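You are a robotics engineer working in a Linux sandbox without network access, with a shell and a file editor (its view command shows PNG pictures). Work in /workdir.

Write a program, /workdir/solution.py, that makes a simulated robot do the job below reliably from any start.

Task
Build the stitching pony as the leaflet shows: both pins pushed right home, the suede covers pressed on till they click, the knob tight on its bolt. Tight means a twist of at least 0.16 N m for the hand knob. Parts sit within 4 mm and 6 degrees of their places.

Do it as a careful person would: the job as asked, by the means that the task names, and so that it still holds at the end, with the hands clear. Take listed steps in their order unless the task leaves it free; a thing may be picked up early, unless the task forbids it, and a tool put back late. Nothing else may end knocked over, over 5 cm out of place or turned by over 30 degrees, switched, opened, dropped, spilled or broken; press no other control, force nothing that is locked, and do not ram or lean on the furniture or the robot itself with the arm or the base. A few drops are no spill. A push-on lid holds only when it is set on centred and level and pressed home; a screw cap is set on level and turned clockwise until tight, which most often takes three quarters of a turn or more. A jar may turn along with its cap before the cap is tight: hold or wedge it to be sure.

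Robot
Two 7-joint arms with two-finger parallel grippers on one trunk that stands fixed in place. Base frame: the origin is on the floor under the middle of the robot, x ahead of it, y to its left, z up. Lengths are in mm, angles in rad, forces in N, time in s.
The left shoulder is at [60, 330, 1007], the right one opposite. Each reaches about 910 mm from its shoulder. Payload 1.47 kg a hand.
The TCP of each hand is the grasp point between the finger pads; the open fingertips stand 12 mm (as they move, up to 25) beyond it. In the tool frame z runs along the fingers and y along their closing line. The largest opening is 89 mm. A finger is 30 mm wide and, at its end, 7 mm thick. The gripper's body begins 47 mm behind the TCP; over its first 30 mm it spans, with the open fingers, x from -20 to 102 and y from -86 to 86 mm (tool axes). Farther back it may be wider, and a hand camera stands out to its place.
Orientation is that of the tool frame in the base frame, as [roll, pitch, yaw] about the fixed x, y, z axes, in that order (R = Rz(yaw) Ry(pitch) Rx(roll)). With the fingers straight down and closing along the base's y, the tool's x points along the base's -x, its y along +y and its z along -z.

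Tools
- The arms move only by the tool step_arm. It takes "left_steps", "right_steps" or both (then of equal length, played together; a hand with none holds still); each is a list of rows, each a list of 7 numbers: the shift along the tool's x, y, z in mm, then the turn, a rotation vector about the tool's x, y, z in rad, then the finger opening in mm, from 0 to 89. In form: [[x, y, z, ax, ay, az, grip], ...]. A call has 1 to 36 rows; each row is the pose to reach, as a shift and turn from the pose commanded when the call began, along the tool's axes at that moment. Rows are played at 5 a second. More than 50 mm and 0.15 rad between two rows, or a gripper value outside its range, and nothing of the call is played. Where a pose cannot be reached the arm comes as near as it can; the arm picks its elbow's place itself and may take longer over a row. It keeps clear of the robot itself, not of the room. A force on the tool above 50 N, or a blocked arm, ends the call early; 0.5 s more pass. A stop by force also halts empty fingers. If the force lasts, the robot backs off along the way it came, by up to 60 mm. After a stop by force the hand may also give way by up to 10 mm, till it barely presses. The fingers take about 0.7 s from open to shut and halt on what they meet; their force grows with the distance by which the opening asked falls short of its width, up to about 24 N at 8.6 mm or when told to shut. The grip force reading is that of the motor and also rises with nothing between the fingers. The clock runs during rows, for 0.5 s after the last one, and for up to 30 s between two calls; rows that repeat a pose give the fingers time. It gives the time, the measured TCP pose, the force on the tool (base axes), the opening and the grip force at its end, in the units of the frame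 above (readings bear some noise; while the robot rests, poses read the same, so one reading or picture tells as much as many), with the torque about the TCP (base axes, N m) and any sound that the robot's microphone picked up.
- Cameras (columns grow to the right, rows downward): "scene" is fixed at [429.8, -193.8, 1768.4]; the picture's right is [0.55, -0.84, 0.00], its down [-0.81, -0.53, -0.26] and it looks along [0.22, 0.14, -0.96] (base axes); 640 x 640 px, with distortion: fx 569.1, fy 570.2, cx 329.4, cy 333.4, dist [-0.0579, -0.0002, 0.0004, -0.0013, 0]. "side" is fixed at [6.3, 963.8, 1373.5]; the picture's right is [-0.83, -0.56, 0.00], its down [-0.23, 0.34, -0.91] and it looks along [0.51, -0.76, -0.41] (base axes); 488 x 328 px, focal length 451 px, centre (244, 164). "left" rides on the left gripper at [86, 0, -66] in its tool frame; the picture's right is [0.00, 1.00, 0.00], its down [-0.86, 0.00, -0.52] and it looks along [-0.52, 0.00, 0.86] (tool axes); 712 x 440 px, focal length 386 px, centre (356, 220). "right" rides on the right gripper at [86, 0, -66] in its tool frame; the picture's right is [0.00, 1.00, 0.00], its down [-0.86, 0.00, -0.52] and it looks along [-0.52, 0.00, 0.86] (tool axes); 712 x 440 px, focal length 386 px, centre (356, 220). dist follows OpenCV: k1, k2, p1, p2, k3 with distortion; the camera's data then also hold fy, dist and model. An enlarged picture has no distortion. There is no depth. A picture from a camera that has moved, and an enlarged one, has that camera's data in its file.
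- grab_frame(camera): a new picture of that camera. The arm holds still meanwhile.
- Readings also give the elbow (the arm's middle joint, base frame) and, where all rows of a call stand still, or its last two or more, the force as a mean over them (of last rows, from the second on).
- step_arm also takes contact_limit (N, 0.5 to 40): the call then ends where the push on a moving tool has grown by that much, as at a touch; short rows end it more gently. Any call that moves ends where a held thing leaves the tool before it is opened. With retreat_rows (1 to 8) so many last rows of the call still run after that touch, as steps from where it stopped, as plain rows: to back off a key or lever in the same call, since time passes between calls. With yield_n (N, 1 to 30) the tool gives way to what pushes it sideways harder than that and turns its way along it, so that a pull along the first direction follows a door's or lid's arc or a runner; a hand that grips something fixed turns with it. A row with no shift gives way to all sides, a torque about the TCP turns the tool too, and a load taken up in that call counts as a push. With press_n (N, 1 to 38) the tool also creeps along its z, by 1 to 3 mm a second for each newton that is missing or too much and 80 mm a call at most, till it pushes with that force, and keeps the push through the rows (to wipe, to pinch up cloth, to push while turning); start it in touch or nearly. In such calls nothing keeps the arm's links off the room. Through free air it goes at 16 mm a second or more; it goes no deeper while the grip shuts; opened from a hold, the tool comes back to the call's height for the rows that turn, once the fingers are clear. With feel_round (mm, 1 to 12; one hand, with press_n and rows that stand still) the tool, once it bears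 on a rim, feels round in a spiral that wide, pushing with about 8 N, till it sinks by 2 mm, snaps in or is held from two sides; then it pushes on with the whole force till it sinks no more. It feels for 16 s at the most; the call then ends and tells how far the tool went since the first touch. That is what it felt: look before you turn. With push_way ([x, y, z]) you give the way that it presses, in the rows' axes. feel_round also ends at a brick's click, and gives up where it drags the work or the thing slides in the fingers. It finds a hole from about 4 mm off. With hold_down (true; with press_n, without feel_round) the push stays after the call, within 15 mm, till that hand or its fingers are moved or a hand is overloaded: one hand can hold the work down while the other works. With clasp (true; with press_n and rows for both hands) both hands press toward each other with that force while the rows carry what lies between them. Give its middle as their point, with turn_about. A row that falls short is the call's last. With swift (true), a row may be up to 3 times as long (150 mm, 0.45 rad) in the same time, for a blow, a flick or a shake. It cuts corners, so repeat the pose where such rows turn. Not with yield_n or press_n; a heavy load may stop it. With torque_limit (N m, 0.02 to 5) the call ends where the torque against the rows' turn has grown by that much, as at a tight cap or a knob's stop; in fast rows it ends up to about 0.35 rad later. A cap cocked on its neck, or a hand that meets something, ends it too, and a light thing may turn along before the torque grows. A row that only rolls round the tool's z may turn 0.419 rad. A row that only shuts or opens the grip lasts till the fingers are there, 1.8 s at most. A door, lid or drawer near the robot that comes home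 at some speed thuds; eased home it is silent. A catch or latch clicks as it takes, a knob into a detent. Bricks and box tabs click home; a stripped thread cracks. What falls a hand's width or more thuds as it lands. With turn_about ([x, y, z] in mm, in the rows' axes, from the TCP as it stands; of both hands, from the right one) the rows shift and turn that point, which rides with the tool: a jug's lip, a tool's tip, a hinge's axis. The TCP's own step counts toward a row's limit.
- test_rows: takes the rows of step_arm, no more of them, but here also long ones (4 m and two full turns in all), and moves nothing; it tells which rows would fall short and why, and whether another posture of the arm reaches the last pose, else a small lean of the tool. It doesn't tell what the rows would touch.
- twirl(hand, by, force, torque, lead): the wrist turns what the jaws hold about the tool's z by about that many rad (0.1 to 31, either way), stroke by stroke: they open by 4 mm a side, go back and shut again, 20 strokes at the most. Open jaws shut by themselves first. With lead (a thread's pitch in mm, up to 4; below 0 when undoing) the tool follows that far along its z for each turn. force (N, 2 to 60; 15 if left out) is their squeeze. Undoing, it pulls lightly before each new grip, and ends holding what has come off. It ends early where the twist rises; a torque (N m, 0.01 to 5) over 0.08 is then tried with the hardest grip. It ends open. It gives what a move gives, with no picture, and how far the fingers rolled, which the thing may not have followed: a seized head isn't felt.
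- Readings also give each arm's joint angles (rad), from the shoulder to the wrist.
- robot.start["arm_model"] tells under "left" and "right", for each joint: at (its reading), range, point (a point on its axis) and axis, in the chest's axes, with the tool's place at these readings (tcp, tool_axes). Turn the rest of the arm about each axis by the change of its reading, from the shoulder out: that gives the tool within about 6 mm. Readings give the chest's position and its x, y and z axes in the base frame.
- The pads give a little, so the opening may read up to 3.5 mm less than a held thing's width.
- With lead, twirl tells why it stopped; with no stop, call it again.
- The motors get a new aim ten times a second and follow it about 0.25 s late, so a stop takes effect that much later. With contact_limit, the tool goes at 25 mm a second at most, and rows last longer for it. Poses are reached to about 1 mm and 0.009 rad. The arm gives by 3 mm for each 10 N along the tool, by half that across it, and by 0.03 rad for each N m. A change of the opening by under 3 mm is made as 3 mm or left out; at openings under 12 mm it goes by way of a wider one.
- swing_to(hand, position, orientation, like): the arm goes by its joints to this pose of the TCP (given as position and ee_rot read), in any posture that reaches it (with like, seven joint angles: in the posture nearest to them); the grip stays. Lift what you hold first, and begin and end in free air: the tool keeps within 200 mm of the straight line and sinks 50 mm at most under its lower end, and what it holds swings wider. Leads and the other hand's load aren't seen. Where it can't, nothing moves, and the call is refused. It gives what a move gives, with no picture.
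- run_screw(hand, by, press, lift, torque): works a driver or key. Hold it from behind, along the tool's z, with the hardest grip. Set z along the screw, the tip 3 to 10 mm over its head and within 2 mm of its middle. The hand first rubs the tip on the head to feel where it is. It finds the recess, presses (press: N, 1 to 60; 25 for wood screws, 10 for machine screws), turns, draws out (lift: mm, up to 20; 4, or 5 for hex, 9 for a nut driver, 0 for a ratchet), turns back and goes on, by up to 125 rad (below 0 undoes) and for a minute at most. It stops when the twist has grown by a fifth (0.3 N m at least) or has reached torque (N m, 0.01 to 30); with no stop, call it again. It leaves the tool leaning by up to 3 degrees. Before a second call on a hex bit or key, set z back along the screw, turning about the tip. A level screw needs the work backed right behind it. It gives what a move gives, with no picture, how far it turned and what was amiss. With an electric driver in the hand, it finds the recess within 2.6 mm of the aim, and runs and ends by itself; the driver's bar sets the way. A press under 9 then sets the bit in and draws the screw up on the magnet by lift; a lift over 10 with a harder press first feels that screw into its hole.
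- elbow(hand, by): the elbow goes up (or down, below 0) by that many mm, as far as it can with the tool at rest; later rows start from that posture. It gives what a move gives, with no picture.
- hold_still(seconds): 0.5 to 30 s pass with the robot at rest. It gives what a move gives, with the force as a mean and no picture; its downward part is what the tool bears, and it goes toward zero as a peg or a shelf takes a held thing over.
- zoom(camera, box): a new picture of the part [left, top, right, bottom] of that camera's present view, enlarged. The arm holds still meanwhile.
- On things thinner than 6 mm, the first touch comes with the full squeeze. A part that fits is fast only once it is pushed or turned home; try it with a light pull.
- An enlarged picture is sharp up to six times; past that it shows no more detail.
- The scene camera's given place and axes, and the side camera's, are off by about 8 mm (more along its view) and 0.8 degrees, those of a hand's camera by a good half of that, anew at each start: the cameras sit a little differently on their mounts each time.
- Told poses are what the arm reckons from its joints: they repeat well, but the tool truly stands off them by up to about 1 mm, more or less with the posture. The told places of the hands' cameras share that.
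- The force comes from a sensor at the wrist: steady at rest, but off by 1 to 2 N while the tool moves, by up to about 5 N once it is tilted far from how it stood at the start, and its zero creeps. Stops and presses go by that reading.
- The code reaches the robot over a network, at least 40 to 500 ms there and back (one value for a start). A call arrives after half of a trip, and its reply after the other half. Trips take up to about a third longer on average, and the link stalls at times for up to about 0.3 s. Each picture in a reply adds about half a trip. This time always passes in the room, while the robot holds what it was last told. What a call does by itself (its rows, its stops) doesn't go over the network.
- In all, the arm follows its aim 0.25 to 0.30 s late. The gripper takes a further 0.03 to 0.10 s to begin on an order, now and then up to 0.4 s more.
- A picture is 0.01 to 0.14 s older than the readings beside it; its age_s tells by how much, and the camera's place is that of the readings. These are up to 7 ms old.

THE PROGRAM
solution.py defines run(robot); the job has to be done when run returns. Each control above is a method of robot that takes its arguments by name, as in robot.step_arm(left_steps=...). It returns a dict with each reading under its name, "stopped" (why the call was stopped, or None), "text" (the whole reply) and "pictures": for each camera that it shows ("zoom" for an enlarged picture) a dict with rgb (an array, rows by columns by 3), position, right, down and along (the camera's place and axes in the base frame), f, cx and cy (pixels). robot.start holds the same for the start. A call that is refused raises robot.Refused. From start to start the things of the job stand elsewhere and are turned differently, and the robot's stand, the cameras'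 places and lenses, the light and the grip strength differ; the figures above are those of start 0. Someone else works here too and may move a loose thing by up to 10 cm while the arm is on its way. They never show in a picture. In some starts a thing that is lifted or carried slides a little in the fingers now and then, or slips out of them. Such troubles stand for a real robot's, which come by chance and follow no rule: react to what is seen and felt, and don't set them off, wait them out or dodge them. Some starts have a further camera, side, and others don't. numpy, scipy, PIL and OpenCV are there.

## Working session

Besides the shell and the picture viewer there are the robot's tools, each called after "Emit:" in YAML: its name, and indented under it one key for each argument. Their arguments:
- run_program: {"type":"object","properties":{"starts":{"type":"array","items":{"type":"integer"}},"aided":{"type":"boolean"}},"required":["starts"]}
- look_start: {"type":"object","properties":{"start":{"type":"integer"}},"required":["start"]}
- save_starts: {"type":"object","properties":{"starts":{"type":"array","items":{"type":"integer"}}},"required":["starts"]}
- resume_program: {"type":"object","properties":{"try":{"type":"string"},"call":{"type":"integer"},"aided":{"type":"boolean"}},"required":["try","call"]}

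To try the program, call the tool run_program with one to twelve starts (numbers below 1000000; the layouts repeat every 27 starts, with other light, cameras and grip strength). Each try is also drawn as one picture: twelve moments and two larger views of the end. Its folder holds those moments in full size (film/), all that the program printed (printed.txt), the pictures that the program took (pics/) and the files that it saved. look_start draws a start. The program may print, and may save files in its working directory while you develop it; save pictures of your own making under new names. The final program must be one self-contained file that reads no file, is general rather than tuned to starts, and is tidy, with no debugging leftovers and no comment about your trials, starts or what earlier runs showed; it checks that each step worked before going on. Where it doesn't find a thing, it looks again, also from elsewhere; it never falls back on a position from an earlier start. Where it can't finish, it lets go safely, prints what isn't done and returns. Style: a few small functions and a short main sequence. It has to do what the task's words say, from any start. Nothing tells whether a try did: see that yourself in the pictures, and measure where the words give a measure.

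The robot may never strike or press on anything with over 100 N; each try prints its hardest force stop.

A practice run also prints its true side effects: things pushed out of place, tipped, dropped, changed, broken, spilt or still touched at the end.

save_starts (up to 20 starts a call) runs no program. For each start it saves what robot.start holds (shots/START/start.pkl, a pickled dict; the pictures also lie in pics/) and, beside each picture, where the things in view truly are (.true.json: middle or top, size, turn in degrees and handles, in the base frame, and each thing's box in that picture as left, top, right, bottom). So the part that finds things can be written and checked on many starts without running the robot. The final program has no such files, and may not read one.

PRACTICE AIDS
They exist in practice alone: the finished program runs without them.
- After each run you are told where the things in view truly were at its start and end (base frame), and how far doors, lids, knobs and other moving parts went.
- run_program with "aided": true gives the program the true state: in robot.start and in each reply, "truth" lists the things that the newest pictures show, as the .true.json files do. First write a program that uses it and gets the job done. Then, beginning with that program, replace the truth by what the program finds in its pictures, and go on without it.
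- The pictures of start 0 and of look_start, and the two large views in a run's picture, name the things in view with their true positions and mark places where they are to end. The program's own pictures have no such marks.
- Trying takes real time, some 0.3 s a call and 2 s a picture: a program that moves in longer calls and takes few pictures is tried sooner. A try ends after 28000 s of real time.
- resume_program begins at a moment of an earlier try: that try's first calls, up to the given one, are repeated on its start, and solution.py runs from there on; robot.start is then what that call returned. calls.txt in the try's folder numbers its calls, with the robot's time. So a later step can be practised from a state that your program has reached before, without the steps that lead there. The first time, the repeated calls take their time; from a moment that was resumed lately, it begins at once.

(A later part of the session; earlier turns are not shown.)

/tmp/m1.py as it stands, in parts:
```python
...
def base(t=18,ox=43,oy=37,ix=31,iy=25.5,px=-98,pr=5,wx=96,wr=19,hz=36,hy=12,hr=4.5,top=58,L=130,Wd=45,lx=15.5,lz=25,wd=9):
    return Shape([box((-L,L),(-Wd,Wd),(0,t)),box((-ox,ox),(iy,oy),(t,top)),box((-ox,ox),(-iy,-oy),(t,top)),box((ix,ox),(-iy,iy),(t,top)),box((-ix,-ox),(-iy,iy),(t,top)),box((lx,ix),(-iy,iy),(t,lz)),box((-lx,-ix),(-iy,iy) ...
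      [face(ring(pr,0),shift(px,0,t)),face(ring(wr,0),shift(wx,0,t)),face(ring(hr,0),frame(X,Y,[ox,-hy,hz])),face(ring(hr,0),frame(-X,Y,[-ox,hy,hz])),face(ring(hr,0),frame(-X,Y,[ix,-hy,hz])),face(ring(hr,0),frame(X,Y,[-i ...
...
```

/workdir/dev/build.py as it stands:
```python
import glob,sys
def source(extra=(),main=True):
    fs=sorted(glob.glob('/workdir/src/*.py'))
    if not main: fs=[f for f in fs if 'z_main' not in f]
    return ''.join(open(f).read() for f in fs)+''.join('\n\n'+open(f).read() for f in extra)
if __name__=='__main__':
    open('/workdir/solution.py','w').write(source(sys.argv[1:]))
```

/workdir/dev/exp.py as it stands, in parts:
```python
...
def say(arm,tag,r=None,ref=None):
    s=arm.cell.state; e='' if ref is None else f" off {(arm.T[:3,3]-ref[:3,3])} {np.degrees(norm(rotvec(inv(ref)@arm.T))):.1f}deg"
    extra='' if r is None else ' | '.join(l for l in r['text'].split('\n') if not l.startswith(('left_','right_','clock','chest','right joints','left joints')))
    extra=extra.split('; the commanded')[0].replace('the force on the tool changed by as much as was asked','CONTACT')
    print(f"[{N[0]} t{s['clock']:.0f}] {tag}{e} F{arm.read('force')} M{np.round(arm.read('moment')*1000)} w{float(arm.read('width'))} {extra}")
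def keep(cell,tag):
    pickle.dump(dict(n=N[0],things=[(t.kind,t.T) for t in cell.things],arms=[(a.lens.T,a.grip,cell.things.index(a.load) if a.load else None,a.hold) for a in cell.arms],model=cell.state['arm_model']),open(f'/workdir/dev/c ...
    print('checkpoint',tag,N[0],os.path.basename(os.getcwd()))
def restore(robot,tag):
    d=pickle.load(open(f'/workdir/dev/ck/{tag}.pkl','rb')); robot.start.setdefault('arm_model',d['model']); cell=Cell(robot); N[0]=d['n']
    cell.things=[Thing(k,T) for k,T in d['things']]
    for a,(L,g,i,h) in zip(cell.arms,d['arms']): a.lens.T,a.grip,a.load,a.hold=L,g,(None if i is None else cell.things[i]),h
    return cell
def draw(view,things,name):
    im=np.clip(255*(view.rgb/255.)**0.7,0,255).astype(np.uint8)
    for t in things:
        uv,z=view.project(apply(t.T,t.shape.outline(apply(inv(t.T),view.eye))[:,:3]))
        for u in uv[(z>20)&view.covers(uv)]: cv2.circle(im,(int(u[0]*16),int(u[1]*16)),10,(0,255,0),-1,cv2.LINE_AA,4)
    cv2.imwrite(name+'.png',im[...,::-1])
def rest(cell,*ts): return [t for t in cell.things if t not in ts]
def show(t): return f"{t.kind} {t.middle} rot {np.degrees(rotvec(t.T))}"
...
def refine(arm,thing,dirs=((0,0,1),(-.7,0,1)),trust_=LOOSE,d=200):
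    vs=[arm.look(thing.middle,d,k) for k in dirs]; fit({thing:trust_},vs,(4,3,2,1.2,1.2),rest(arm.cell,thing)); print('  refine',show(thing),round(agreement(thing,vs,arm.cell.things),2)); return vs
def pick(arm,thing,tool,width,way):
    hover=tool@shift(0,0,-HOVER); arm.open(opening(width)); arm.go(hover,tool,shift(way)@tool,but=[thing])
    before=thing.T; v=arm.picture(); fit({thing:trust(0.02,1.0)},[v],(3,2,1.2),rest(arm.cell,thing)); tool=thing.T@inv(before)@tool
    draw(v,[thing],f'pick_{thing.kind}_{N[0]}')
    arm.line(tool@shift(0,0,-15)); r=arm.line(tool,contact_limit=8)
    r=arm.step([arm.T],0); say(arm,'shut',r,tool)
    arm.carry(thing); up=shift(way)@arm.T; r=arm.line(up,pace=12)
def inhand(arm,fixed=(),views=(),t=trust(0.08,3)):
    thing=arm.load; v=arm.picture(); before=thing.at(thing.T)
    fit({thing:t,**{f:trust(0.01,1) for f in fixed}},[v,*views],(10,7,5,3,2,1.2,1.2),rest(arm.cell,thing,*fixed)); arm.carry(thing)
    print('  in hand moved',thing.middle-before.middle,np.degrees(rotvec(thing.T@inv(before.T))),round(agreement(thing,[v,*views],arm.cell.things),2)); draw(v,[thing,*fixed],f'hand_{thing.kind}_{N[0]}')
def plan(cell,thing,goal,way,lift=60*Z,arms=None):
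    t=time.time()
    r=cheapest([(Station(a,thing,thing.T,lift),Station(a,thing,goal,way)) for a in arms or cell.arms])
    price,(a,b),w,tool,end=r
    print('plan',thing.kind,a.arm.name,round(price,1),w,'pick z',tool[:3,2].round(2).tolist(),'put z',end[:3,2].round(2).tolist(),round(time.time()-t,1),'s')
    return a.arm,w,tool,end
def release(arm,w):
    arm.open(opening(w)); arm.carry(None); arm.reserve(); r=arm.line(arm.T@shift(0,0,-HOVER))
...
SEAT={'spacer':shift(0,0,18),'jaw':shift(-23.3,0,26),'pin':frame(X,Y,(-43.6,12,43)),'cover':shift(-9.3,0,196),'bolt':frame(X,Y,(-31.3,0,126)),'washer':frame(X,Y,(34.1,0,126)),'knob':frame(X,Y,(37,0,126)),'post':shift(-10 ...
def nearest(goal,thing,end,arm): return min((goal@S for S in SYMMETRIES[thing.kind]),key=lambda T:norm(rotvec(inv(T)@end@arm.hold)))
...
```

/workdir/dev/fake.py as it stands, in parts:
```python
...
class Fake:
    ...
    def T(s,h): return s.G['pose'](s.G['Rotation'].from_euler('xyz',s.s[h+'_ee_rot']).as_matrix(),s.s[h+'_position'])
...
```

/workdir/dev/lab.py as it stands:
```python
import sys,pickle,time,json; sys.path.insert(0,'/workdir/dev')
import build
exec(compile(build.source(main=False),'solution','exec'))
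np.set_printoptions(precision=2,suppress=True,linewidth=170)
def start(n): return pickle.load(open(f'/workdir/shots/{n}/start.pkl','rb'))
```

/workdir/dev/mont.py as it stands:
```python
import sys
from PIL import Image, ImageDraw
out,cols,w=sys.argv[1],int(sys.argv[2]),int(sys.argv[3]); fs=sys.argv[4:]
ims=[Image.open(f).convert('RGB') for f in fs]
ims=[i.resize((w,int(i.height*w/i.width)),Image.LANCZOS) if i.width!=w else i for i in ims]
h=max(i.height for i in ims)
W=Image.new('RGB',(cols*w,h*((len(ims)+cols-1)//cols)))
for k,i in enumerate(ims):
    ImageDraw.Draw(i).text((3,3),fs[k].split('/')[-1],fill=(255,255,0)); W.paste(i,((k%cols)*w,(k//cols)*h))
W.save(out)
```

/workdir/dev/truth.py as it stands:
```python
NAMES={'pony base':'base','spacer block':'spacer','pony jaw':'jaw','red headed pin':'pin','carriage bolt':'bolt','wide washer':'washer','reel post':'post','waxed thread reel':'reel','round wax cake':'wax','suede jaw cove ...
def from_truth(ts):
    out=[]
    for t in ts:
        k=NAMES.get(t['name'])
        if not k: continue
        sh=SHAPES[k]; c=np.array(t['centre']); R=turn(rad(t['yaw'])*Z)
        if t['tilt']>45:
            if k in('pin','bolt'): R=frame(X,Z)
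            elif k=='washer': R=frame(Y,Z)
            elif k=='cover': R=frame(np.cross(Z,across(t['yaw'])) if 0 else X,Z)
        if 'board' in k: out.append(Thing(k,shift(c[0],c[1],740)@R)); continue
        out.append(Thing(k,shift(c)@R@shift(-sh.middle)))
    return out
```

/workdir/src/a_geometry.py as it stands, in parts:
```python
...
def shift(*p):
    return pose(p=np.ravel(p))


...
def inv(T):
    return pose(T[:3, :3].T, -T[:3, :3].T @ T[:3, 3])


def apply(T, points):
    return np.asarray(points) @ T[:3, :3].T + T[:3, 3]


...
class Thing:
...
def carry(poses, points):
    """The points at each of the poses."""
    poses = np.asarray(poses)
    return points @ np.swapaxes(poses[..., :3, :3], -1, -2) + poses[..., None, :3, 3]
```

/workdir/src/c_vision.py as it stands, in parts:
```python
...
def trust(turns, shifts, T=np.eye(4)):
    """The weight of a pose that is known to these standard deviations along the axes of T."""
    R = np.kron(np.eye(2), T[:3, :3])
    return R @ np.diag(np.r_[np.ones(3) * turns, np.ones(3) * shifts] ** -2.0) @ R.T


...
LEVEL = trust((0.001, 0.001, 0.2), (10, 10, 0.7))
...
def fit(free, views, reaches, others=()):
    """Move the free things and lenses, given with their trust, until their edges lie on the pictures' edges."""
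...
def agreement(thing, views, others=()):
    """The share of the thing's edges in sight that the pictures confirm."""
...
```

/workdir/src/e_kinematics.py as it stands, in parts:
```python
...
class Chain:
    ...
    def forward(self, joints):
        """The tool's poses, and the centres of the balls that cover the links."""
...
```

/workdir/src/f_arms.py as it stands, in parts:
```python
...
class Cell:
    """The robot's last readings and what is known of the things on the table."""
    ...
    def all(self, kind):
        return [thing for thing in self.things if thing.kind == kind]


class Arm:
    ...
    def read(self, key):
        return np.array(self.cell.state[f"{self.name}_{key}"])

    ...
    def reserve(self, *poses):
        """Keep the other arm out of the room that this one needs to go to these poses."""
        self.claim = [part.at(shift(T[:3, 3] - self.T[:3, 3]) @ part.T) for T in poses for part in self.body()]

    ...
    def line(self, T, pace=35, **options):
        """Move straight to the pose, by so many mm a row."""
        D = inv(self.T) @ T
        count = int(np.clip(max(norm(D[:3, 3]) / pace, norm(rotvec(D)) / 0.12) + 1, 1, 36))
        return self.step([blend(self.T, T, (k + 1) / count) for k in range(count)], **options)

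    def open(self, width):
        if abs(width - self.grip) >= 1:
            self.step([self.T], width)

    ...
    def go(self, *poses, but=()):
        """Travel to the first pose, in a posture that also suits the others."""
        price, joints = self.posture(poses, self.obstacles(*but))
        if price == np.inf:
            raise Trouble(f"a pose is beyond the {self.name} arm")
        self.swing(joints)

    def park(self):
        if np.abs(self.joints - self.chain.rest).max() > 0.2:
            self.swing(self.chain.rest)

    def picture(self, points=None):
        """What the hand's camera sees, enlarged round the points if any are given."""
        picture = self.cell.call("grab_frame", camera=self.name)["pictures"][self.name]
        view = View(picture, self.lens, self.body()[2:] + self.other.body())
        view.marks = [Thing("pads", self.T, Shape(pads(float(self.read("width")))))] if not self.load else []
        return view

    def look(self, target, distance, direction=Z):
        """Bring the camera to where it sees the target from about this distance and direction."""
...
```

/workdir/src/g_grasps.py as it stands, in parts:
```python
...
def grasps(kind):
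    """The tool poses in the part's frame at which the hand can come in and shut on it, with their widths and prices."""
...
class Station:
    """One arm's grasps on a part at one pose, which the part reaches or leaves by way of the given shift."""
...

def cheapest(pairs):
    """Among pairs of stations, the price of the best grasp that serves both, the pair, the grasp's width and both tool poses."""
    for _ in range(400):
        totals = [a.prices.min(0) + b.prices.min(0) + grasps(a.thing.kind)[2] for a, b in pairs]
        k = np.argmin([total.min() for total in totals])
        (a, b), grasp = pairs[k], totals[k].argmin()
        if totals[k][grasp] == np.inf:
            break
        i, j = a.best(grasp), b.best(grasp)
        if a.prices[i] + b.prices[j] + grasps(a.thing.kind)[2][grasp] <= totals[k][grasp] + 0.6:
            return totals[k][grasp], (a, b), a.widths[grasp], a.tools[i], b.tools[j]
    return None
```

View /workdir/runs/022_start17/film.png

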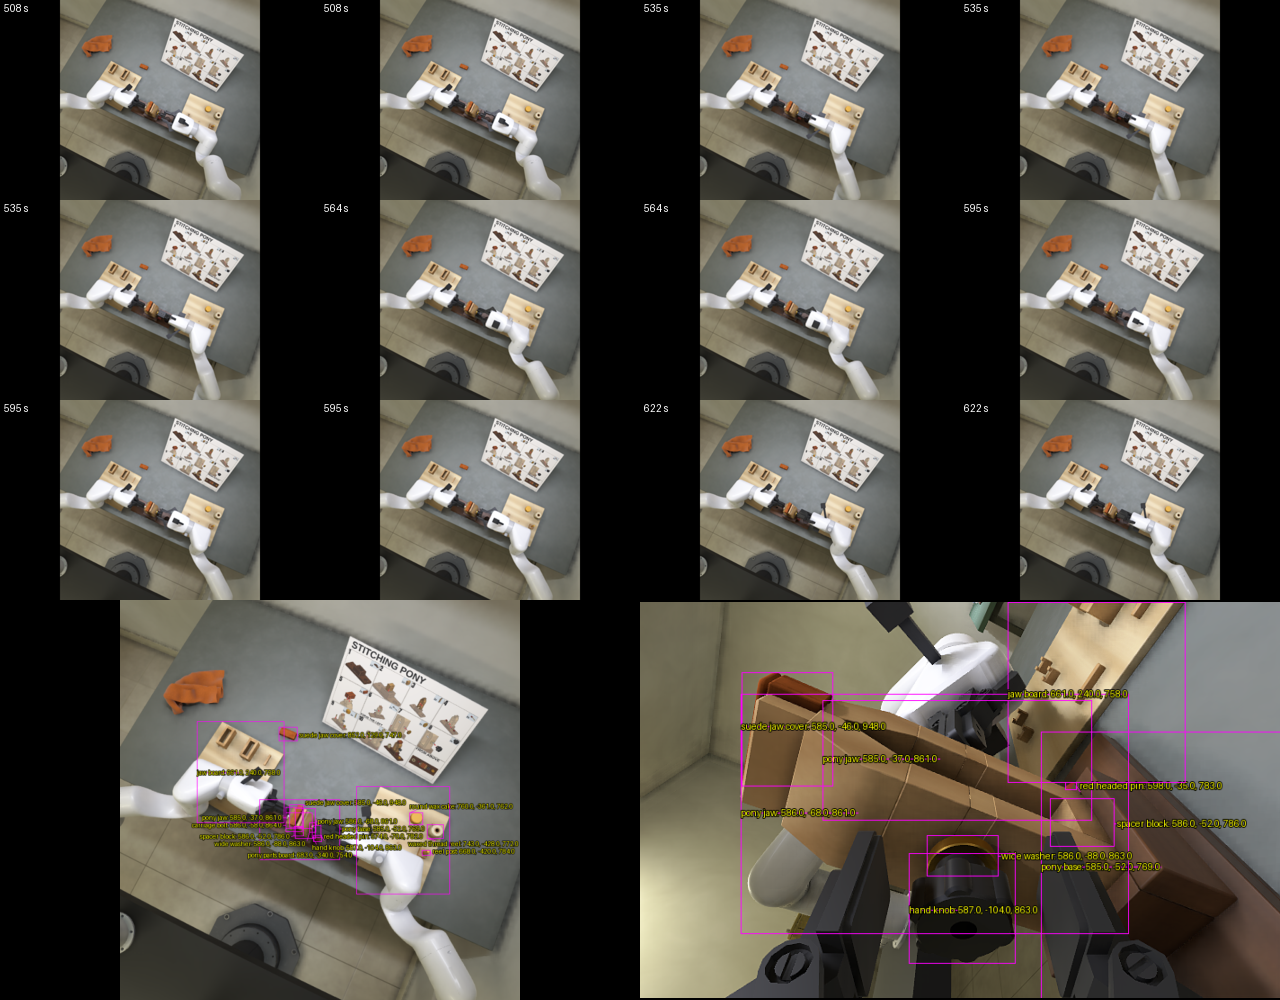

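```bash
cd /workdir
cat > /tmp/e9.py <<'EOF'
def run(robot):
    cell=restore(robot,'knobtight'); base=cell.all('base')[0]; ax=base.T[:3,0]
    for arm in cell.arms: arm.carry(None); arm.line(arm.T@shift(0,0,-60))
    bolt=cell.all('bolt')[0]; cell.all('washer')[0].T=base.T@SEAT['washer']; cell.all('knob')[0].T=base.T@SEAT['knob']
    group=[t for t in cell.things if np.abs(apply(inv(base.T),t.middle))[1]<40 and np.abs(apply(inv(base.T),t.middle))[0]<80]
    D=shift(585-base.T[0,3],-52-base.T[1,3],0)
    for t in group: t.T=D@t.T
    for arm in cell.arms: arm.park()
    def rebase(arm,at):
        vs=[arm.look(apply(base.T,at),200,d) for d in((0,0,1),(-.7,0,1))]; B=base.T; fit({base:LEVEL},vs,(4,3,2,1.2,1.2),rest(cell,base)); print(show(base),agreement(base,vs,cell.things))
        for t in group:
            if t is not base: t.T=base.T@inv(B)@t.T
        draw(vs[1],group,f'base{N[0]}')
    rebase(cell.right,(90,0,18))
    for kind,z,depth,force in(('wax',8,12,6),('post',4,16,6),('reel',18,60,6)):
        t=cell.all(kind)[0]; refine(cell.right,t); goal=base.T@shift(SEAT[kind][0,3],0,z); way=(depth+15)*Z
        arm,w,tool,end=plan(cell,t,goal,way,lift=70*Z,arms=[cell.right]); arm.other.park(); pick(arm,t,tool,w,70*Z); goal=nearest(goal,t,end,arm); spin=inv(base.T)@goal
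        arm.go(shift(way)@end,end,but=[base]+cell.all('post')); arm.reserve(end,shift(way/2)@end)
        v=arm.other.look(apply(goal,(0,0,depth+5)),170,np.array([-1,0,.6])); inhand(arm,[base],[v]); draw(v,[t,base],f'{kind}_other')
        end=base.T@spin@inv(arm.hold); arm.line(shift(way)@end); r=arm.line(shift(0,0,-8)@end,pace=3,contact_limit=force); say(arm,kind,r,end)
        r=arm.line(shift(0,0,-8)@end,pace=2,contact_limit=15); say(arm,kind,r,end)
        release(arm,w); fit({t:trust(.05,3)},[arm.picture(),arm.other.picture()],(5,3,2,1.2),rest(cell,t)); print(inv(base.T)@t.T); arm.other.park(); keep(cell,kind)
    cell.right.park(); cell.right.look(base.middle+60*Z,330,np.array([-1,0,.5]))
EOF
python3 dev/build.py dev/exp.py /tmp/e9.py && python3 dev/fake.py 17 2>&1 | tail -30
```

```text
base [584.9 -51.9 768.7] rot [ -0.   -0.2 -89.8] 0.0
  refine wax [ 762. -361.  762.] rot [  0.   0. 178.] 0.0
plan wax right 4.1 35.8 pick z [0.23, -0.44, -0.87] put z [0.0, 0.5, -0.87] 3.1 s
[338 t21] shut off [0. 0. 0.] 0.0deg F[0. 0. 0.] M[0. 0. 0.] w20.0 
Traceback (most recent call last):
  File "/workdir/dev/fake.py", line 42, in <module>
    exec(compile(src,'/workdir/solution.py','exec'),G); r=Fake(int(sys.argv[1]),G); t=time.time(); G['run'](r); print('calls',r.n,'cpu',round(time.time()-t))
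                                                                                                   ~~~~~~~~^^^
  File "/workdir/solution.py", line 963, in run
    v=arm.other.look(apply(goal,(0,0,depth+5)),170,np.array([-1,0,.6])); inhand(arm,[base],[v]); draw(v,[t,base],f'{kind}_other')
  File "/workdir/solution.py", line 754, in look
    self.swing(min(options, key=lambda option: option[0])[1])
    ~~~~~~~~~~^^^^^^^^^^^^^^^^^^^^^^^^^^^^^^^^^^^^^^^^^^^^^^^
  File "/workdir/solution.py", line 714, in swing
    self.follow(self.route(goal))
                ~~~~~~~~~~^^^^^^
  File "/workdir/solution.py", line 697, in route
    raise Trouble(f"the {self.name} arm finds no free way")
Trouble: the left arm finds no free way
```

```bash
cd /workdir && python3 - <<'EOF'
s=open('/tmp/e9.py').read()
s=s.replace("v=arm.other.look(apply(goal,(0,0,depth+5)),170,np.array([-1,0,.6])); inhand(arm,[base],[v]); draw(v,[t,base],f'{kind}_other')","vs=[] if kind=='wax' else [arm.other.look(apply(goal,(0,0,depth+5)),170,np.array([-1,.6,.6]))]; inhand(arm,[base],vs); [draw(v,[t,base],f'{kind}_other') for v in vs]")
open('/tmp/e9.py','w').write(s)
EOF
python3 dev/build.py dev/exp.py /tmp/e9.py && python3 dev/fake.py 17 2>&1 | tail -30 | cut -c1-200
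```

```text
base [584.9 -51.9 768.7] rot [ -0.   -0.2 -89.8] 0.0
  refine wax [ 762. -361.  762.] rot [  0.   0. 178.] 0.0
plan wax right 4.1 35.8 pick z [0.23, -0.44, -0.87] put z [0.0, 0.5, -0.87] 3.0 s
[338 t21] shut off [0. 0. 0.] 0.0deg F[0. 0. 0.] M[0. 0. 0.] w20.0 
  in hand moved [0. 0. 0.] [0. 0. 0.] 0.0
[343 t34] wax off [ 0.  0. -8.] 0.0deg F[0. 0. 0.] M[0. 0. 0.] w20.0 
[344 t35] wax off [ 0.  0. -8.] 0.0deg F[0. 0. 0.] M[0. 0. 0.] w20.0 
[[  0.5  -0.9   0.  100. ]
 [  0.9   0.5  -0.   -0. ]
 [  0.    0.    1.    0. ]
 [  0.    0.    0.    1. ]]
checkpoint wax 348 fake
  refine post [ 670. -420.  784.] rot [ 0.  0. 90.] 0.0
Traceback (most recent call last):
  File "/workdir/dev/fake.py", line 42, in <module>
    exec(compile(src,'/workdir/solution.py','exec'),G); r=Fake(int(sys.argv[1]),G); t=time.time(); G['run'](r); print('calls',r.n,'cpu',round(time.time()-t))
                                                                                                   ~~~~~~~~^^^
  File "/workdir/solution.py", line 961, in run
    arm,w,tool,end=plan(cell,t,goal,way,lift=70*Z,arms=[cell.right]); arm.other.park(); pick(arm,t,tool,w,70*Z); goal=nearest(goal,t,end,arm); spin=inv(base.T)@goal
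                   ~~~~^^^^^^^^^^^^^^^^^^^^^^^^^^^^^^^^^^^^^^^^^^^^^
  File "/workdir/solution.py", line 910, in plan
    price,(a,b),w,tool,end=r
    ^^^^^^^^^^^^^^^^^^^^^^
TypeError: cannot unpack non-iterable NoneType object
```

```bash
cd /workdir && cat > /tmp/t.py <<'EOF'
exec(open('/workdir/dev/lab.py').read())
import types
d=pickle.load(open('/tmp/fake/wax.pkl','rb')); s=start(17)
cell=Cell(types.SimpleNamespace(start=s)); cell.things=[Thing(k,T) for k,T in d['things']]
for a in cell.arms:
    cell.state[a.name+'_joint angles']=a.chain.rest; T=a.chain.forward(a.chain.rest)[0]; cell.state[a.name+'_position']=T[:3,3]; cell.state[a.name+'_ee_rot']=Rotation.from_matrix(T[:3,:3]).as_euler('xyz')
base=cell.all('base')[0]; t=cell.all('post')[0]; goal=base.T@shift(-100,0,4)
for t_ in cell.things: print(t_.kind,t_.middle)
a=Station(cell.right,t,t.T,70*Z); b=Station(cell.right,t,goal,31*Z)
print(a.prices.shape,np.isfinite(a.prices).sum(),np.isfinite(b.prices).sum(),(np.isfinite(a.prices).any(0)&np.isfinite(b.prices).any(0)).sum())
print(cheapest([(a,b)]))
for st in(a,b): print(st.checked.sum(),np.isfinite(st.prices[st.checked]).sum())
EOF
python3 /tmp/t.py
```

```text
base [584.93 -51.91 768.67]
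spacer [583.62 -51.91 786.  ]
jaw [583.98 -34.92 861.24]
pin [595.62 -35.31 783.  ]
jaw [583.62 -68.21 861.  ]
pin [571.62 -68.51 783.  ]
bolt [584.97 -58.05 865.78]
washer [584.78 -85.72 865.82]
post [ 670. -420.  784.]
reel [ 745. -428.  772.]
wax [ 585.22 -151.94  753.02]
cover [852. 129. 747.]
cover [584.22 -40.91 947.89]
knob [ 584.83 -102.12  865.87]
parts board [ 685.  -340.   754.5]
(24, 852) 3456 1808 382
None
400 363
400 328
```

```bash
cd /workdir && python3 - <<'EOF'
s=open('src/g_grasps.py').read()
i=s.index('def cheapest')
s=s[:i]+'''def cheapest(pairs):
    """Among pairs of stations, the price of the best grasp that serves both, the pair, the grasp's width and both tool poses."""
    best = (np.inf,)
    for count in range(300):
        totals = [a.prices.min(0) + b.prices.min(0) + grasps(a.thing.kind)[2] for a, b in pairs]
        k = np.argmin([total.min() for total in totals])
        (a, b), grasp = pairs[k], totals[k].argmin()
        if totals[k][grasp] >= best[0] - 0.6 - count / 30:
            break
        i, j = a.best(grasp), b.best(grasp)
        price = a.prices[i] + b.prices[j] + grasps(a.thing.kind)[2][grasp]
        if price < best[0]:
            best = price, (a, b), a.widths[grasp], a.tools[i], b.tools[j]
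    return best
'''
open('src/g_grasps.py','w').write(s)
EOF
python3 dev/build.py dev/exp.py /tmp/e9.py && python3 dev/fake.py 17 2>&1 | grep -v '^ *\[\[\|^ \[' | tail -30 | cut -c1-200
```

```text
checkpoint wax 349 fake
  refine post [ 670. -420.  784.] rot [ 0.  0. 90.] 0.0
plan post right 1.9 10 pick z [0.0, 0.26, -0.97] put z [0.13, -0.23, -0.96] 1.4 s
[359 t50] shut off [0. 0. 0.] 0.0deg F[0. 0. 0.] M[0. 0. 0.] w20.0 
  in hand moved [0. 0. 0.] [0. 0. 0.] 0.0
[368 t74] post off [ 0. -0. -8.] 0.0deg F[0. 0. 0.] M[0. 0. 0.] w20.0 
[369 t74] post off [ 0. -0. -8.] 0.0deg F[0. 0. 0.] M[0. 0. 0.] w20.0 
checkpoint post 375 fake
  refine reel [ 745. -428.  772.] rot [  0.   0. -49.] 0.0
plan reel right 2.1 37 pick z [0.33, -0.38, -0.87] put z [0.25, -0.43, -0.86] 1.5 s
[386 t102] shut off [-0.  0. -0.] 0.0deg F[0. 0. 0.] M[0. 0. 0.] w20.0 
  in hand moved [0. 0. 0.] [0. 0. 0.] 0.0
[394 t127] reel off [ 0.  0. -8.] 0.0deg F[0. 0. 0.] M[0. 0. 0.] w20.0 
[395 t128] reel off [ 0.  0. -8.] 0.0deg F[0. 0. 0.] M[0. 0. 0.] w20.0 
Traceback (most recent call last):
  File "/workdir/dev/fake.py", line 42, in <module>
    exec(compile(src,'/workdir/solution.py','exec'),G); r=Fake(int(sys.argv[1]),G); t=time.time(); G['run'](r); print('calls',r.n,'cpu',round(time.time()-t))
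                                                                                                   ~~~~~~~~^^^
  File "/workdir/solution.py", line 968, in run
    release(arm,w); fit({t:trust(.05,3)},[arm.picture(),arm.other.picture()],(5,3,2,1.2),rest(cell,t)); print(inv(base.T)@t.T); arm.other.park(); keep(cell,kind)
                                                                                                                                ~~~~~~~~~~~~~~^^
  File "/workdir/solution.py", line 725, in park
    self.swing(self.chain.rest)
    ~~~~~~~~~~^^^^^^^^^^^^^^^^^
  File "/workdir/solution.py", line 714, in swing
    self.follow(self.route(goal))
                ~~~~~~~~~~^^^^^^
  File "/workdir/solution.py", line 697, in route
    raise Trouble(f"the {self.name} arm finds no free way")
Trouble: the left arm finds no free way
```

```bash
cd /workdir && sed -i 's/arm.other.park(); keep(cell,kind)/(arm.park() if kind=="reel" else 0); arm.other.park(); keep(cell,kind)/' /tmp/e9.py && python3 dev/build.py dev/exp.py /tmp/e9.py && python3 dev/fake.py 17 2>&1 | tail -2 | cut -c1-200
```

```text
checkpoint reel 402 fake
calls 82 cpu 12
```

Emit:
resume_program:
  try: "022_start17"
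  call: 322

```text
start 17: the program ran to its end; ended at 827 s after 85 calls; force stops 0; side effects: none; picture: runs/023_start17/film.png
truly, at the start (base frame, mm): pony base middle [715.0, -50.0, 769.0], turned -90.0 degrees; spacer block middle [812.0, -106.0, 768.0], turned -56.0 degrees; pony jaw middle [750.0, 296.0, 844.0], turned -94.0 degrees; red headed pin middle [640.0, 290.0, 765.0], turned 174.0 degrees; pony jaw middle [695.0, 243.0, 844.0], turned 125.0 degrees; red headed pin middle [590.0, -383.0, 765.0], turned 178.0 degrees; carriage bolt middle [567.0, 256.0, 765.0], turned 54.0 degrees; wide washer middle [670.0, -265.0, 763.0], turned -180.0 degrees; reel post middle [670.0, -420.0, 784.0], turned 90.0 degrees; waxed thread reel middle [745.0, -428.0, 772.0], turned -49.0 degrees; round wax cake middle [762.0, -361.0, 762.0], turned 178.0 degrees; suede jaw cover middle [852.0, 129.0, 747.0], turned -179.0 degrees; suede jaw cover middle [654.0, 155.0, 761.0], turned -94.0 degrees; hand knob middle [667.0, -365.0, 762.0], turned 173.0 degrees; jaw board middle [661.0, 240.0, 758.0], turned -94.0 degrees
truly, at the end (base frame, mm): pony base middle [585.0, -51.0, 769.0], turned -90.0 degrees; spacer block middle [585.0, -52.0, 786.0], turned -90.0 degrees; pony jaw middle [585.0, -36.0, 861.0], turned -90.0 degrees; red headed pin middle [597.0, -35.0, 783.0], turned -179.0 degrees; pony jaw middle [585.0, -68.0, 861.0], turned 90.0 degrees; red headed pin middle [574.0, -69.0, 782.0], turned 0.0 degrees; carriage bolt middle [586.0, -57.0, 864.0], turned -90.0 degrees; wide washer middle [586.0, -87.0, 863.0], turned -174.0 degrees; reel post middle [585.0, 48.0, 781.0], turned -30.0 degrees; waxed thread reel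 middle [671.0, 47.0, 763.0], turned -12.0 degrees; round wax cake middle [586.0, -151.0, 759.0], turned -110.0 degrees; suede jaw cover middle [852.0, 129.0, 747.0], turned -179.0 degrees; suede jaw cover middle [585.0, -45.0, 948.0], turned -90.0 degrees; hand knob middle [586.0, -104.0, 863.0], turned -180.0 degrees; pony parts board middle [683.0, -340.0, 754.0], turned -90.0 degrees
base [585.7 -51.1 768.7] rot [ -0.   -0.2 -90. ] 0.9100628535795299
  refine wax [ 759.9 -360.2  762.5] rot [ -2.1  -0.9 177.2] 0.94
plan wax right 5.0 35.8 pick z [0.67, -0.27, -0.69] put z [0.46, 0.54, -0.71] 1.8 s
[341 t670] shut off [-0.4  1.1 -0.4] 0.4deg F[-0.4 -0.7  0.4] M[110.  30. 100.] w35.7 
  in hand moved [-0.7  0.2 -0.1] [-0.5 -0.   0. ] 0.94
[346 t681] wax off [ 0.   0.7 -1.3] 0.4deg F[-0.1 -1.2  1.3] M[70. 10.  0.] w35.7 stopped in row 12 (right hand): CONTACT
[347 t682] wax off [ 0.   0.6 -1.5] 0.7deg F[-2.3 -1.7 13.4] M[330. 240.  70.] w35.7 
[[ 0.9  0.3  0.  99.7]
 [-0.3  0.9 -0.   0.4]
 [-0.   0.   1.   6.9]
 [ 0.   0.   0.   1. ]]
checkpoint wax 352 023_start17
  refine post [ 668.2 -419.8  785. ] rot [-1.  -1.1 89.7] 0.87
plan post right 2.0 10 pick z [0.02, 0.71, -0.71] put z [0.61, -0.35, -0.7] 1.7 s
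[363 t712] shut off [ 0.7  0.3 -0.9] 0.4deg F[-0.3 -0.9  0.9] M[ 60. -20. -30.] w10.1 
  in hand moved [ 1.2 -0.6 -1.1] [-0.4 -0.9 -0. ] 0.84
[371 t738] post off [ 0.4 -0.1  2.3] 0.3deg F[ 0.2 -1.7  0.4] M[ 20. -90. 100.] w10.1 stopped in row 13 (right hand): CONTACT
[372 t740] post off [0.3 0.6 2.1] 0.3deg F[-0.6 -1.5  1.1] M[ 10. -30.  80.] w10.1 stopped in row 6 (right hand): CONTACT
[[   0.5   -0.9    0.  -100.2]
 [   0.9    0.5    0.     0.6]
 [  -0.     0.     1.     6. ]
 [   0.     0.     0.     1. ]]
checkpoint post 377 023_start17
  refine reel [ 743.1 -427.6  772.6] rot [  0.2  -0.  -49.4] 0.8
plan reel right 2.1 37 pick z [0.33, -0.38, -0.87] put z [0.25, -0.44, -0.86] 1.6 s
[388 t774] shut off [0.4 0.2 0.6] 0.4deg F[-0.3 -0.1  0.4] M[ 30. -30.  50.] w36.8 
  in hand moved [0.7 0.6 1.5] [4.8 2.4 0. ] 0.72
[396 t798] reel off [ 1.1  1.1 59.3] 0.4deg F[-0.4 -0.3  1. ] M[60.  0. 50.] w36.8 stopped in row 9 (right hand): CONTACT
[397 t800] reel off [ 1.4  0.4 59.2] 0.4deg F[-0.4 -0.4  1. ] M[ 60. -10.  50.] w36.8 stopped in row 8 (right hand): CONTACT
[[  0.9  -0.5   0.  -98.8]
 [  0.5   0.9   0.    1. ]
 [ -0.   -0.    1.   77.5]
 [  0.    0.    0.    1. ]]
checkpoint reel 404 023_start17
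```

```bash
cd /workdir; cat runs/023_start17/printed.txt | cut -c1-220
```

```text
base [585.7 -51.1 768.7] rot [ -0.   -0.2 -90. ] 0.9100628535795299
  refine wax [ 759.9 -360.2  762.5] rot [ -2.1  -0.9 177.2] 0.94
plan wax right 5.0 35.8 pick z [0.67, -0.27, -0.69] put z [0.46, 0.54, -0.71] 1.8 s
[341 t670] shut off [-0.4  1.1 -0.4] 0.4deg F[-0.4 -0.7  0.4] M[110.  30. 100.] w35.7 
  in hand moved [-0.7  0.2 -0.1] [-0.5 -0.   0. ] 0.94
[346 t681] wax off [ 0.   0.7 -1.3] 0.4deg F[-0.1 -1.2  1.3] M[70. 10.  0.] w35.7 stopped in row 12 (right hand): CONTACT
[347 t682] wax off [ 0.   0.6 -1.5] 0.7deg F[-2.3 -1.7 13.4] M[330. 240.  70.] w35.7 
[[ 0.9  0.3  0.  99.7]
 [-0.3  0.9 -0.   0.4]
 [-0.   0.   1.   6.9]
 [ 0.   0.   0.   1. ]]
checkpoint wax 352 023_start17
  refine post [ 668.2 -419.8  785. ] rot [-1.  -1.1 89.7] 0.87
plan post right 2.0 10 pick z [0.02, 0.71, -0.71] put z [0.61, -0.35, -0.7] 1.7 s
[363 t712] shut off [ 0.7  0.3 -0.9] 0.4deg F[-0.3 -0.9  0.9] M[ 60. -20. -30.] w10.1 
  in hand moved [ 1.2 -0.6 -1.1] [-0.4 -0.9 -0. ] 0.84
[371 t738] post off [ 0.4 -0.1  2.3] 0.3deg F[ 0.2 -1.7  0.4] M[ 20. -90. 100.] w10.1 stopped in row 13 (right hand): CONTACT
[372 t740] post off [0.3 0.6 2.1] 0.3deg F[-0.6 -1.5  1.1] M[ 10. -30.  80.] w10.1 stopped in row 6 (right hand): CONTACT
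[[   0.5   -0.9    0.  -100.2]
 [   0.9    0.5    0.     0.6]
 [  -0.     0.     1.     6. ]
 [   0.     0.     0.     1. ]]
checkpoint post 377 023_start17
  refine reel [ 743.1 -427.6  772.6] rot [  0.2  -0.  -49.4] 0.8
plan reel right 2.1 37 pick z [0.33, -0.38, -0.87] put z [0.25, -0.44, -0.86] 1.6 s
[388 t774] shut off [0.4 0.2 0.6] 0.4deg F[-0.3 -0.1  0.4] M[ 30. -30.  50.] w36.8 
  in hand moved [0.7 0.6 1.5] [4.8 2.4 0. ] 0.72
[396 t798] reel off [ 1.1  1.1 59.3] 0.4deg F[-0.4 -0.3  1. ] M[60.  0. 50.] w36.8 stopped in row 9 (right hand): CONTACT
[397 t800] reel off [ 1.4  0.4 59.2] 0.4deg F[-0.4 -0.4  1. ] M[ 60. -10.  50.] w36.8 stopped in row 8 (right hand): CONTACT
[[  0.9  -0.5   0.  -98.8]
 [  0.5   0.9   0.    1. ]
 [ -0.   -0.    1.   77.5]
 [  0.    0.    0.    1. ]]
checkpoint reel 404 023_start17
```

```bash
cd /workdir/runs/023_start17 && ls *.png && python3 ../../dev/mont.py /tmp/m.png 2 712 reel_other.png hand_reel*.png post_other.png pick_reel*.png
```

```text
base330.png
film.png
hand_post_369.png
hand_reel_394.png
hand_wax_344.png
pick_post_360.png
pick_reel_385.png
pick_wax_338.png
post_other.png
reel_other.png
```

View /tmp/m.png

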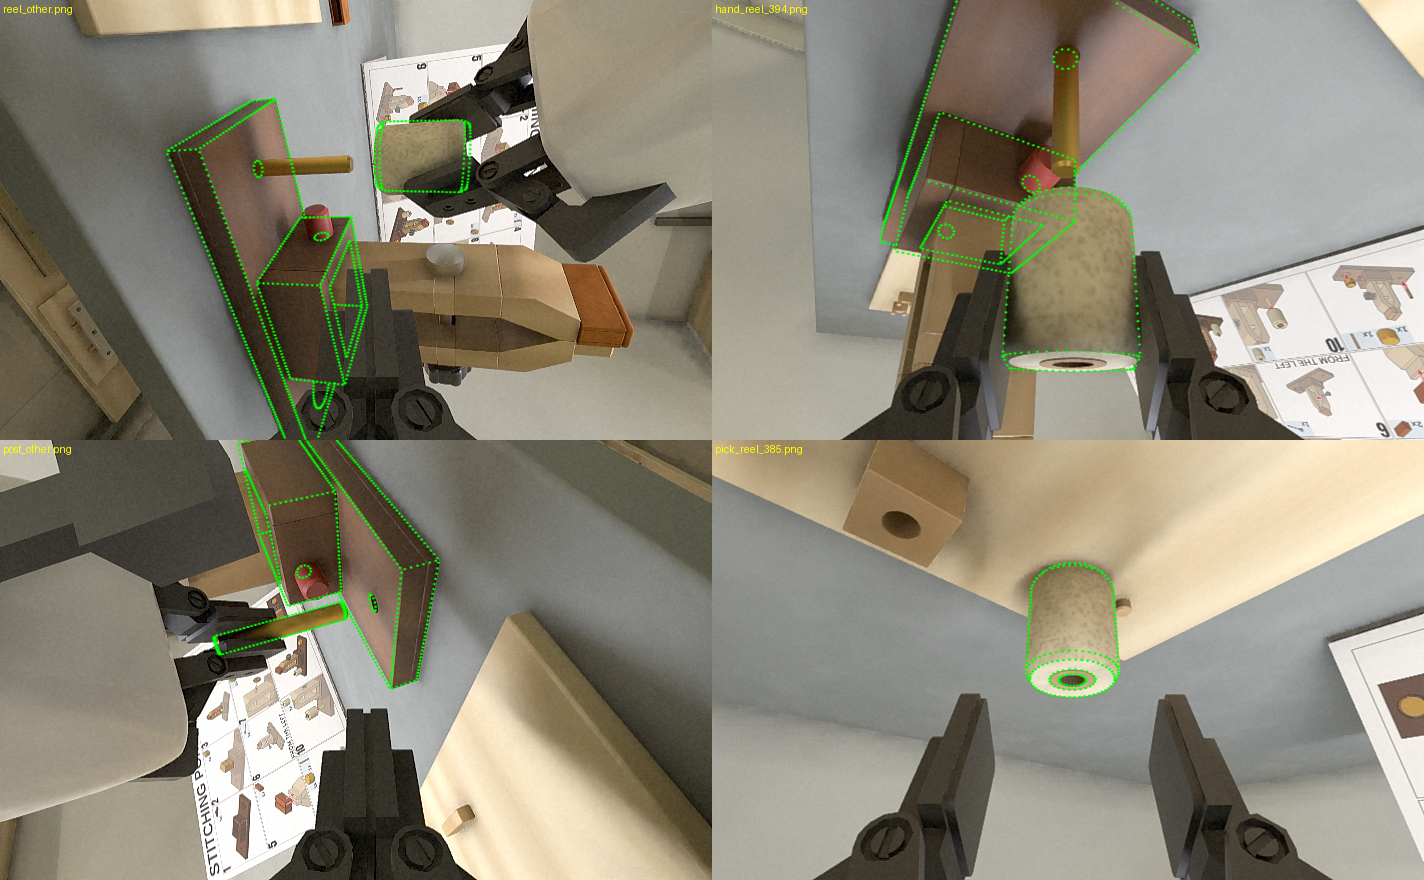

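```bash
cd /workdir
cat runs/023_start17/pics/$(ls runs/023_start17/pics | grep json | head -1); cat runs/021_start17/pics/355_zoom.json; python3 -c "
from PIL import Image; print(Image.open('/workdir/runs/021_start17/pics/355_zoom.png').size)"
python3 - <<'EOF'
import pickle
s=pickle.load(open('/workdir/shots/3/start.pkl','rb')); print(s.keys()); p=s['pictures']['scene']; print({k:v for k,v in p.items() if k!='rgb'})
for n in list(range(20)):
    s=pickle.load(open(f'/workdir/shots/{n}/start.pkl','rb')); print(n,s['left_position'],s['right_position'],[round(x,2) for x in s['chest position']],list(s['pictures']), s['pictures']['scene']['rgb'].shape, round(s['pictures']['scene']['f']))
EOF
python3 dev/mont.py /tmp/m.png 5 400 $(for n in $(seq 0 19); do echo shots/$n/pics/000_scene.png; done)
```

```text
{"position": [586.1, -142.2, 960.6], "right": [0.8621, -0.5068, -0.0033], "down": [-0.5007, -0.8526, 0.1491], "along": [-0.0784, -0.1269, -0.9888], "f": 386.4, "cx": 356.0, "cy": 220.0, "age_s": 0.022}{"position": [463.2, -178.6, 1822.1], "right": [0.4156, -0.9095, 0.0], "down": [-0.889, -0.4062, -0.2115], "along": [0.1923, 0.0879, -0.9774], "f": 1477.0, "cx": 344.8, "cy": 355.7, "age_s": 0.106}(640, 640)
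dict_keys(['stopped', 'text', 'clock', 'left_position', 'left_ee_rot', 'left_force', 'left_moment', 'left_width', 'left_finger_force', 'left_joint angles', 'left_elbow', 'right_position', 'right_ee_rot', 'right_force', 'right_moment', 'right_width', 'right_finger_force', 'right_joint angles', 'right_elbow', 'chest position', 'chest axes', 'pictures', 'arm_model'])
{'position': array([ 297.1, -368.1, 1808.6]), 'right': array([ 0.7141, -0.7   ,  0.    ]), 'down': array([-0.6358, -0.6486, -0.4185]), 'along': array([ 0.293 ,  0.2989, -0.9082]), 'f': 584.1, 'cx': 329.4, 'cy': 333.4, 'fy': 585.3, 'dist': array([-0.0579, -0.0002,  0.0004, -0.0013,  0.    ]), 'model': 'radial', 'age_s': 0.043}
0 [418.5, 197.6, 1082.6] [436.7, -154.9, 1047.4] [-0.1, 0.1, 1007.0] ['scene', 'right', 'left', 'side'] (640, 640, 3) 569
1 [450.1, 252.9, 1024.3] [454.5, -87.8, 1045.7] [-0.2, 0.0, 1007.2] ['scene', 'right', 'left', 'side'] (640, 640, 3) 520
2 [433.4, 162.7, 1040.5] [488.3, -265.7, 1003.0] [-0.1, 0.2, 1007.0] ['scene', 'right', 'left', 'side'] (640, 640, 3) 790
3 [425.8, 180.6, 1014.0] [456.2, -660.9, 993.6] [0.0, -0.0, 1007.2] ['scene', 'right', 'left', 'side'] (640, 640, 3) 584
4 [397.6, 356.7, 1084.7] [388.6, -48.5, 1076.4] [-0.1, 0.1, 1007.0] ['scene', 'right', 'left', 'side'] (640, 640, 3) 745
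5 [434.4, 159.4, 1020.7] [431.0, -169.7, 1038.6] [0.0, -0.0, 1007.0] ['scene', 'right', 'left', 'side'] (640, 640, 3) 740
6 [451.5, 101.9, 1033.4] [424.9, -184.1, 1078.0] [-0.1, 0.0, 1007.0] ['scene', 'right', 'left', 'side'] (640, 640, 3) 522
7 [425.1, 183.4, 1010.9] [410.4, -213.0, 1034.4] [-0.1, 0.0, 1006.9] ['scene', 'right', 'left', 'side'] (640, 640, 3) 537
8 [460.5, 209.6, 1077.2] [434.7, -159.8, 1039.8] [-0.1, -0.1, 1006.8] ['scene', 'right', 'left', 'side'] (640, 640, 3) 539
9 [443.4, 134.8, 1001.7] [427.2, -178.5, 1023.7] [-0.2, -0.1, 1007.0] ['scene', 'right', 'left', 'side'] (640, 640, 3) 527
10 [471.2, 251.1, 1007.7] [384.5, -71.9, 1053.2] [0.1, 0.0, 1007.1] ['scene', 'right', 'left', 'side'] (640, 640, 3) 525
11 [436.9, 153.0, 1063.6] [417.8, -200.4, 1026.9] [-0.0, 0.1, 1007.0] ['scene', 'right', 'left', 'side'] (640, 640, 3) 546
12 [445.7, 124.3, 1011.9] [405.3, -224.0, 1072.8] [-0.0, -0.0, 1006.9] ['scene', 'right', 'left', 'side'] (640, 640, 3) 494
13 [387.9, 252.1, 1092.6] [458.0, -70.3, 1021.2] [0.1, 0.1, 1007.0] ['scene', 'right', 'left', 'side'] (640, 640, 3) 751
14 [368.3, 132.5, 1076.6] [527.9, -261.9, 998.2] [-0.1, 0.2, 1007.1] ['scene', 'right', 'left', 'side'] (640, 640, 3) 547
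15 [471.2, 253.6, 1002.6] [434.9, -158.2, 1014.4] [-0.1, -0.1, 1007.0] ['scene', 'right', 'left', 'side'] (640, 640, 3) 598
16 [379.1, 265.2, 1077.7] [401.7, -539.1, 1050.3] [-0.0, 0.0, 1007.0] ['scene', 'right', 'left', 'side'] (640, 640, 3) 444
17 [426.6, 181.4, 1019.7] [367.2, -135.5, 1091.7] [0.0, 0.0, 1007.0] ['scene', 'right', 'left', 'side'] (640, 640, 3) 557
18 [429.3, 174.1, 1010.4] [402.5, -228.2, 1052.1] [0.1, 0.1, 1007.1] ['scene', 'right', 'left', 'side'] (640, 640, 3) 766
19 [424.2, 324.5, 1019.3] [382.9, -81.8, 1073.9] [-0.1, 0.1, 1006.9] ['scene', 'right', 'left', 'side'] (640, 640, 3) 519
```

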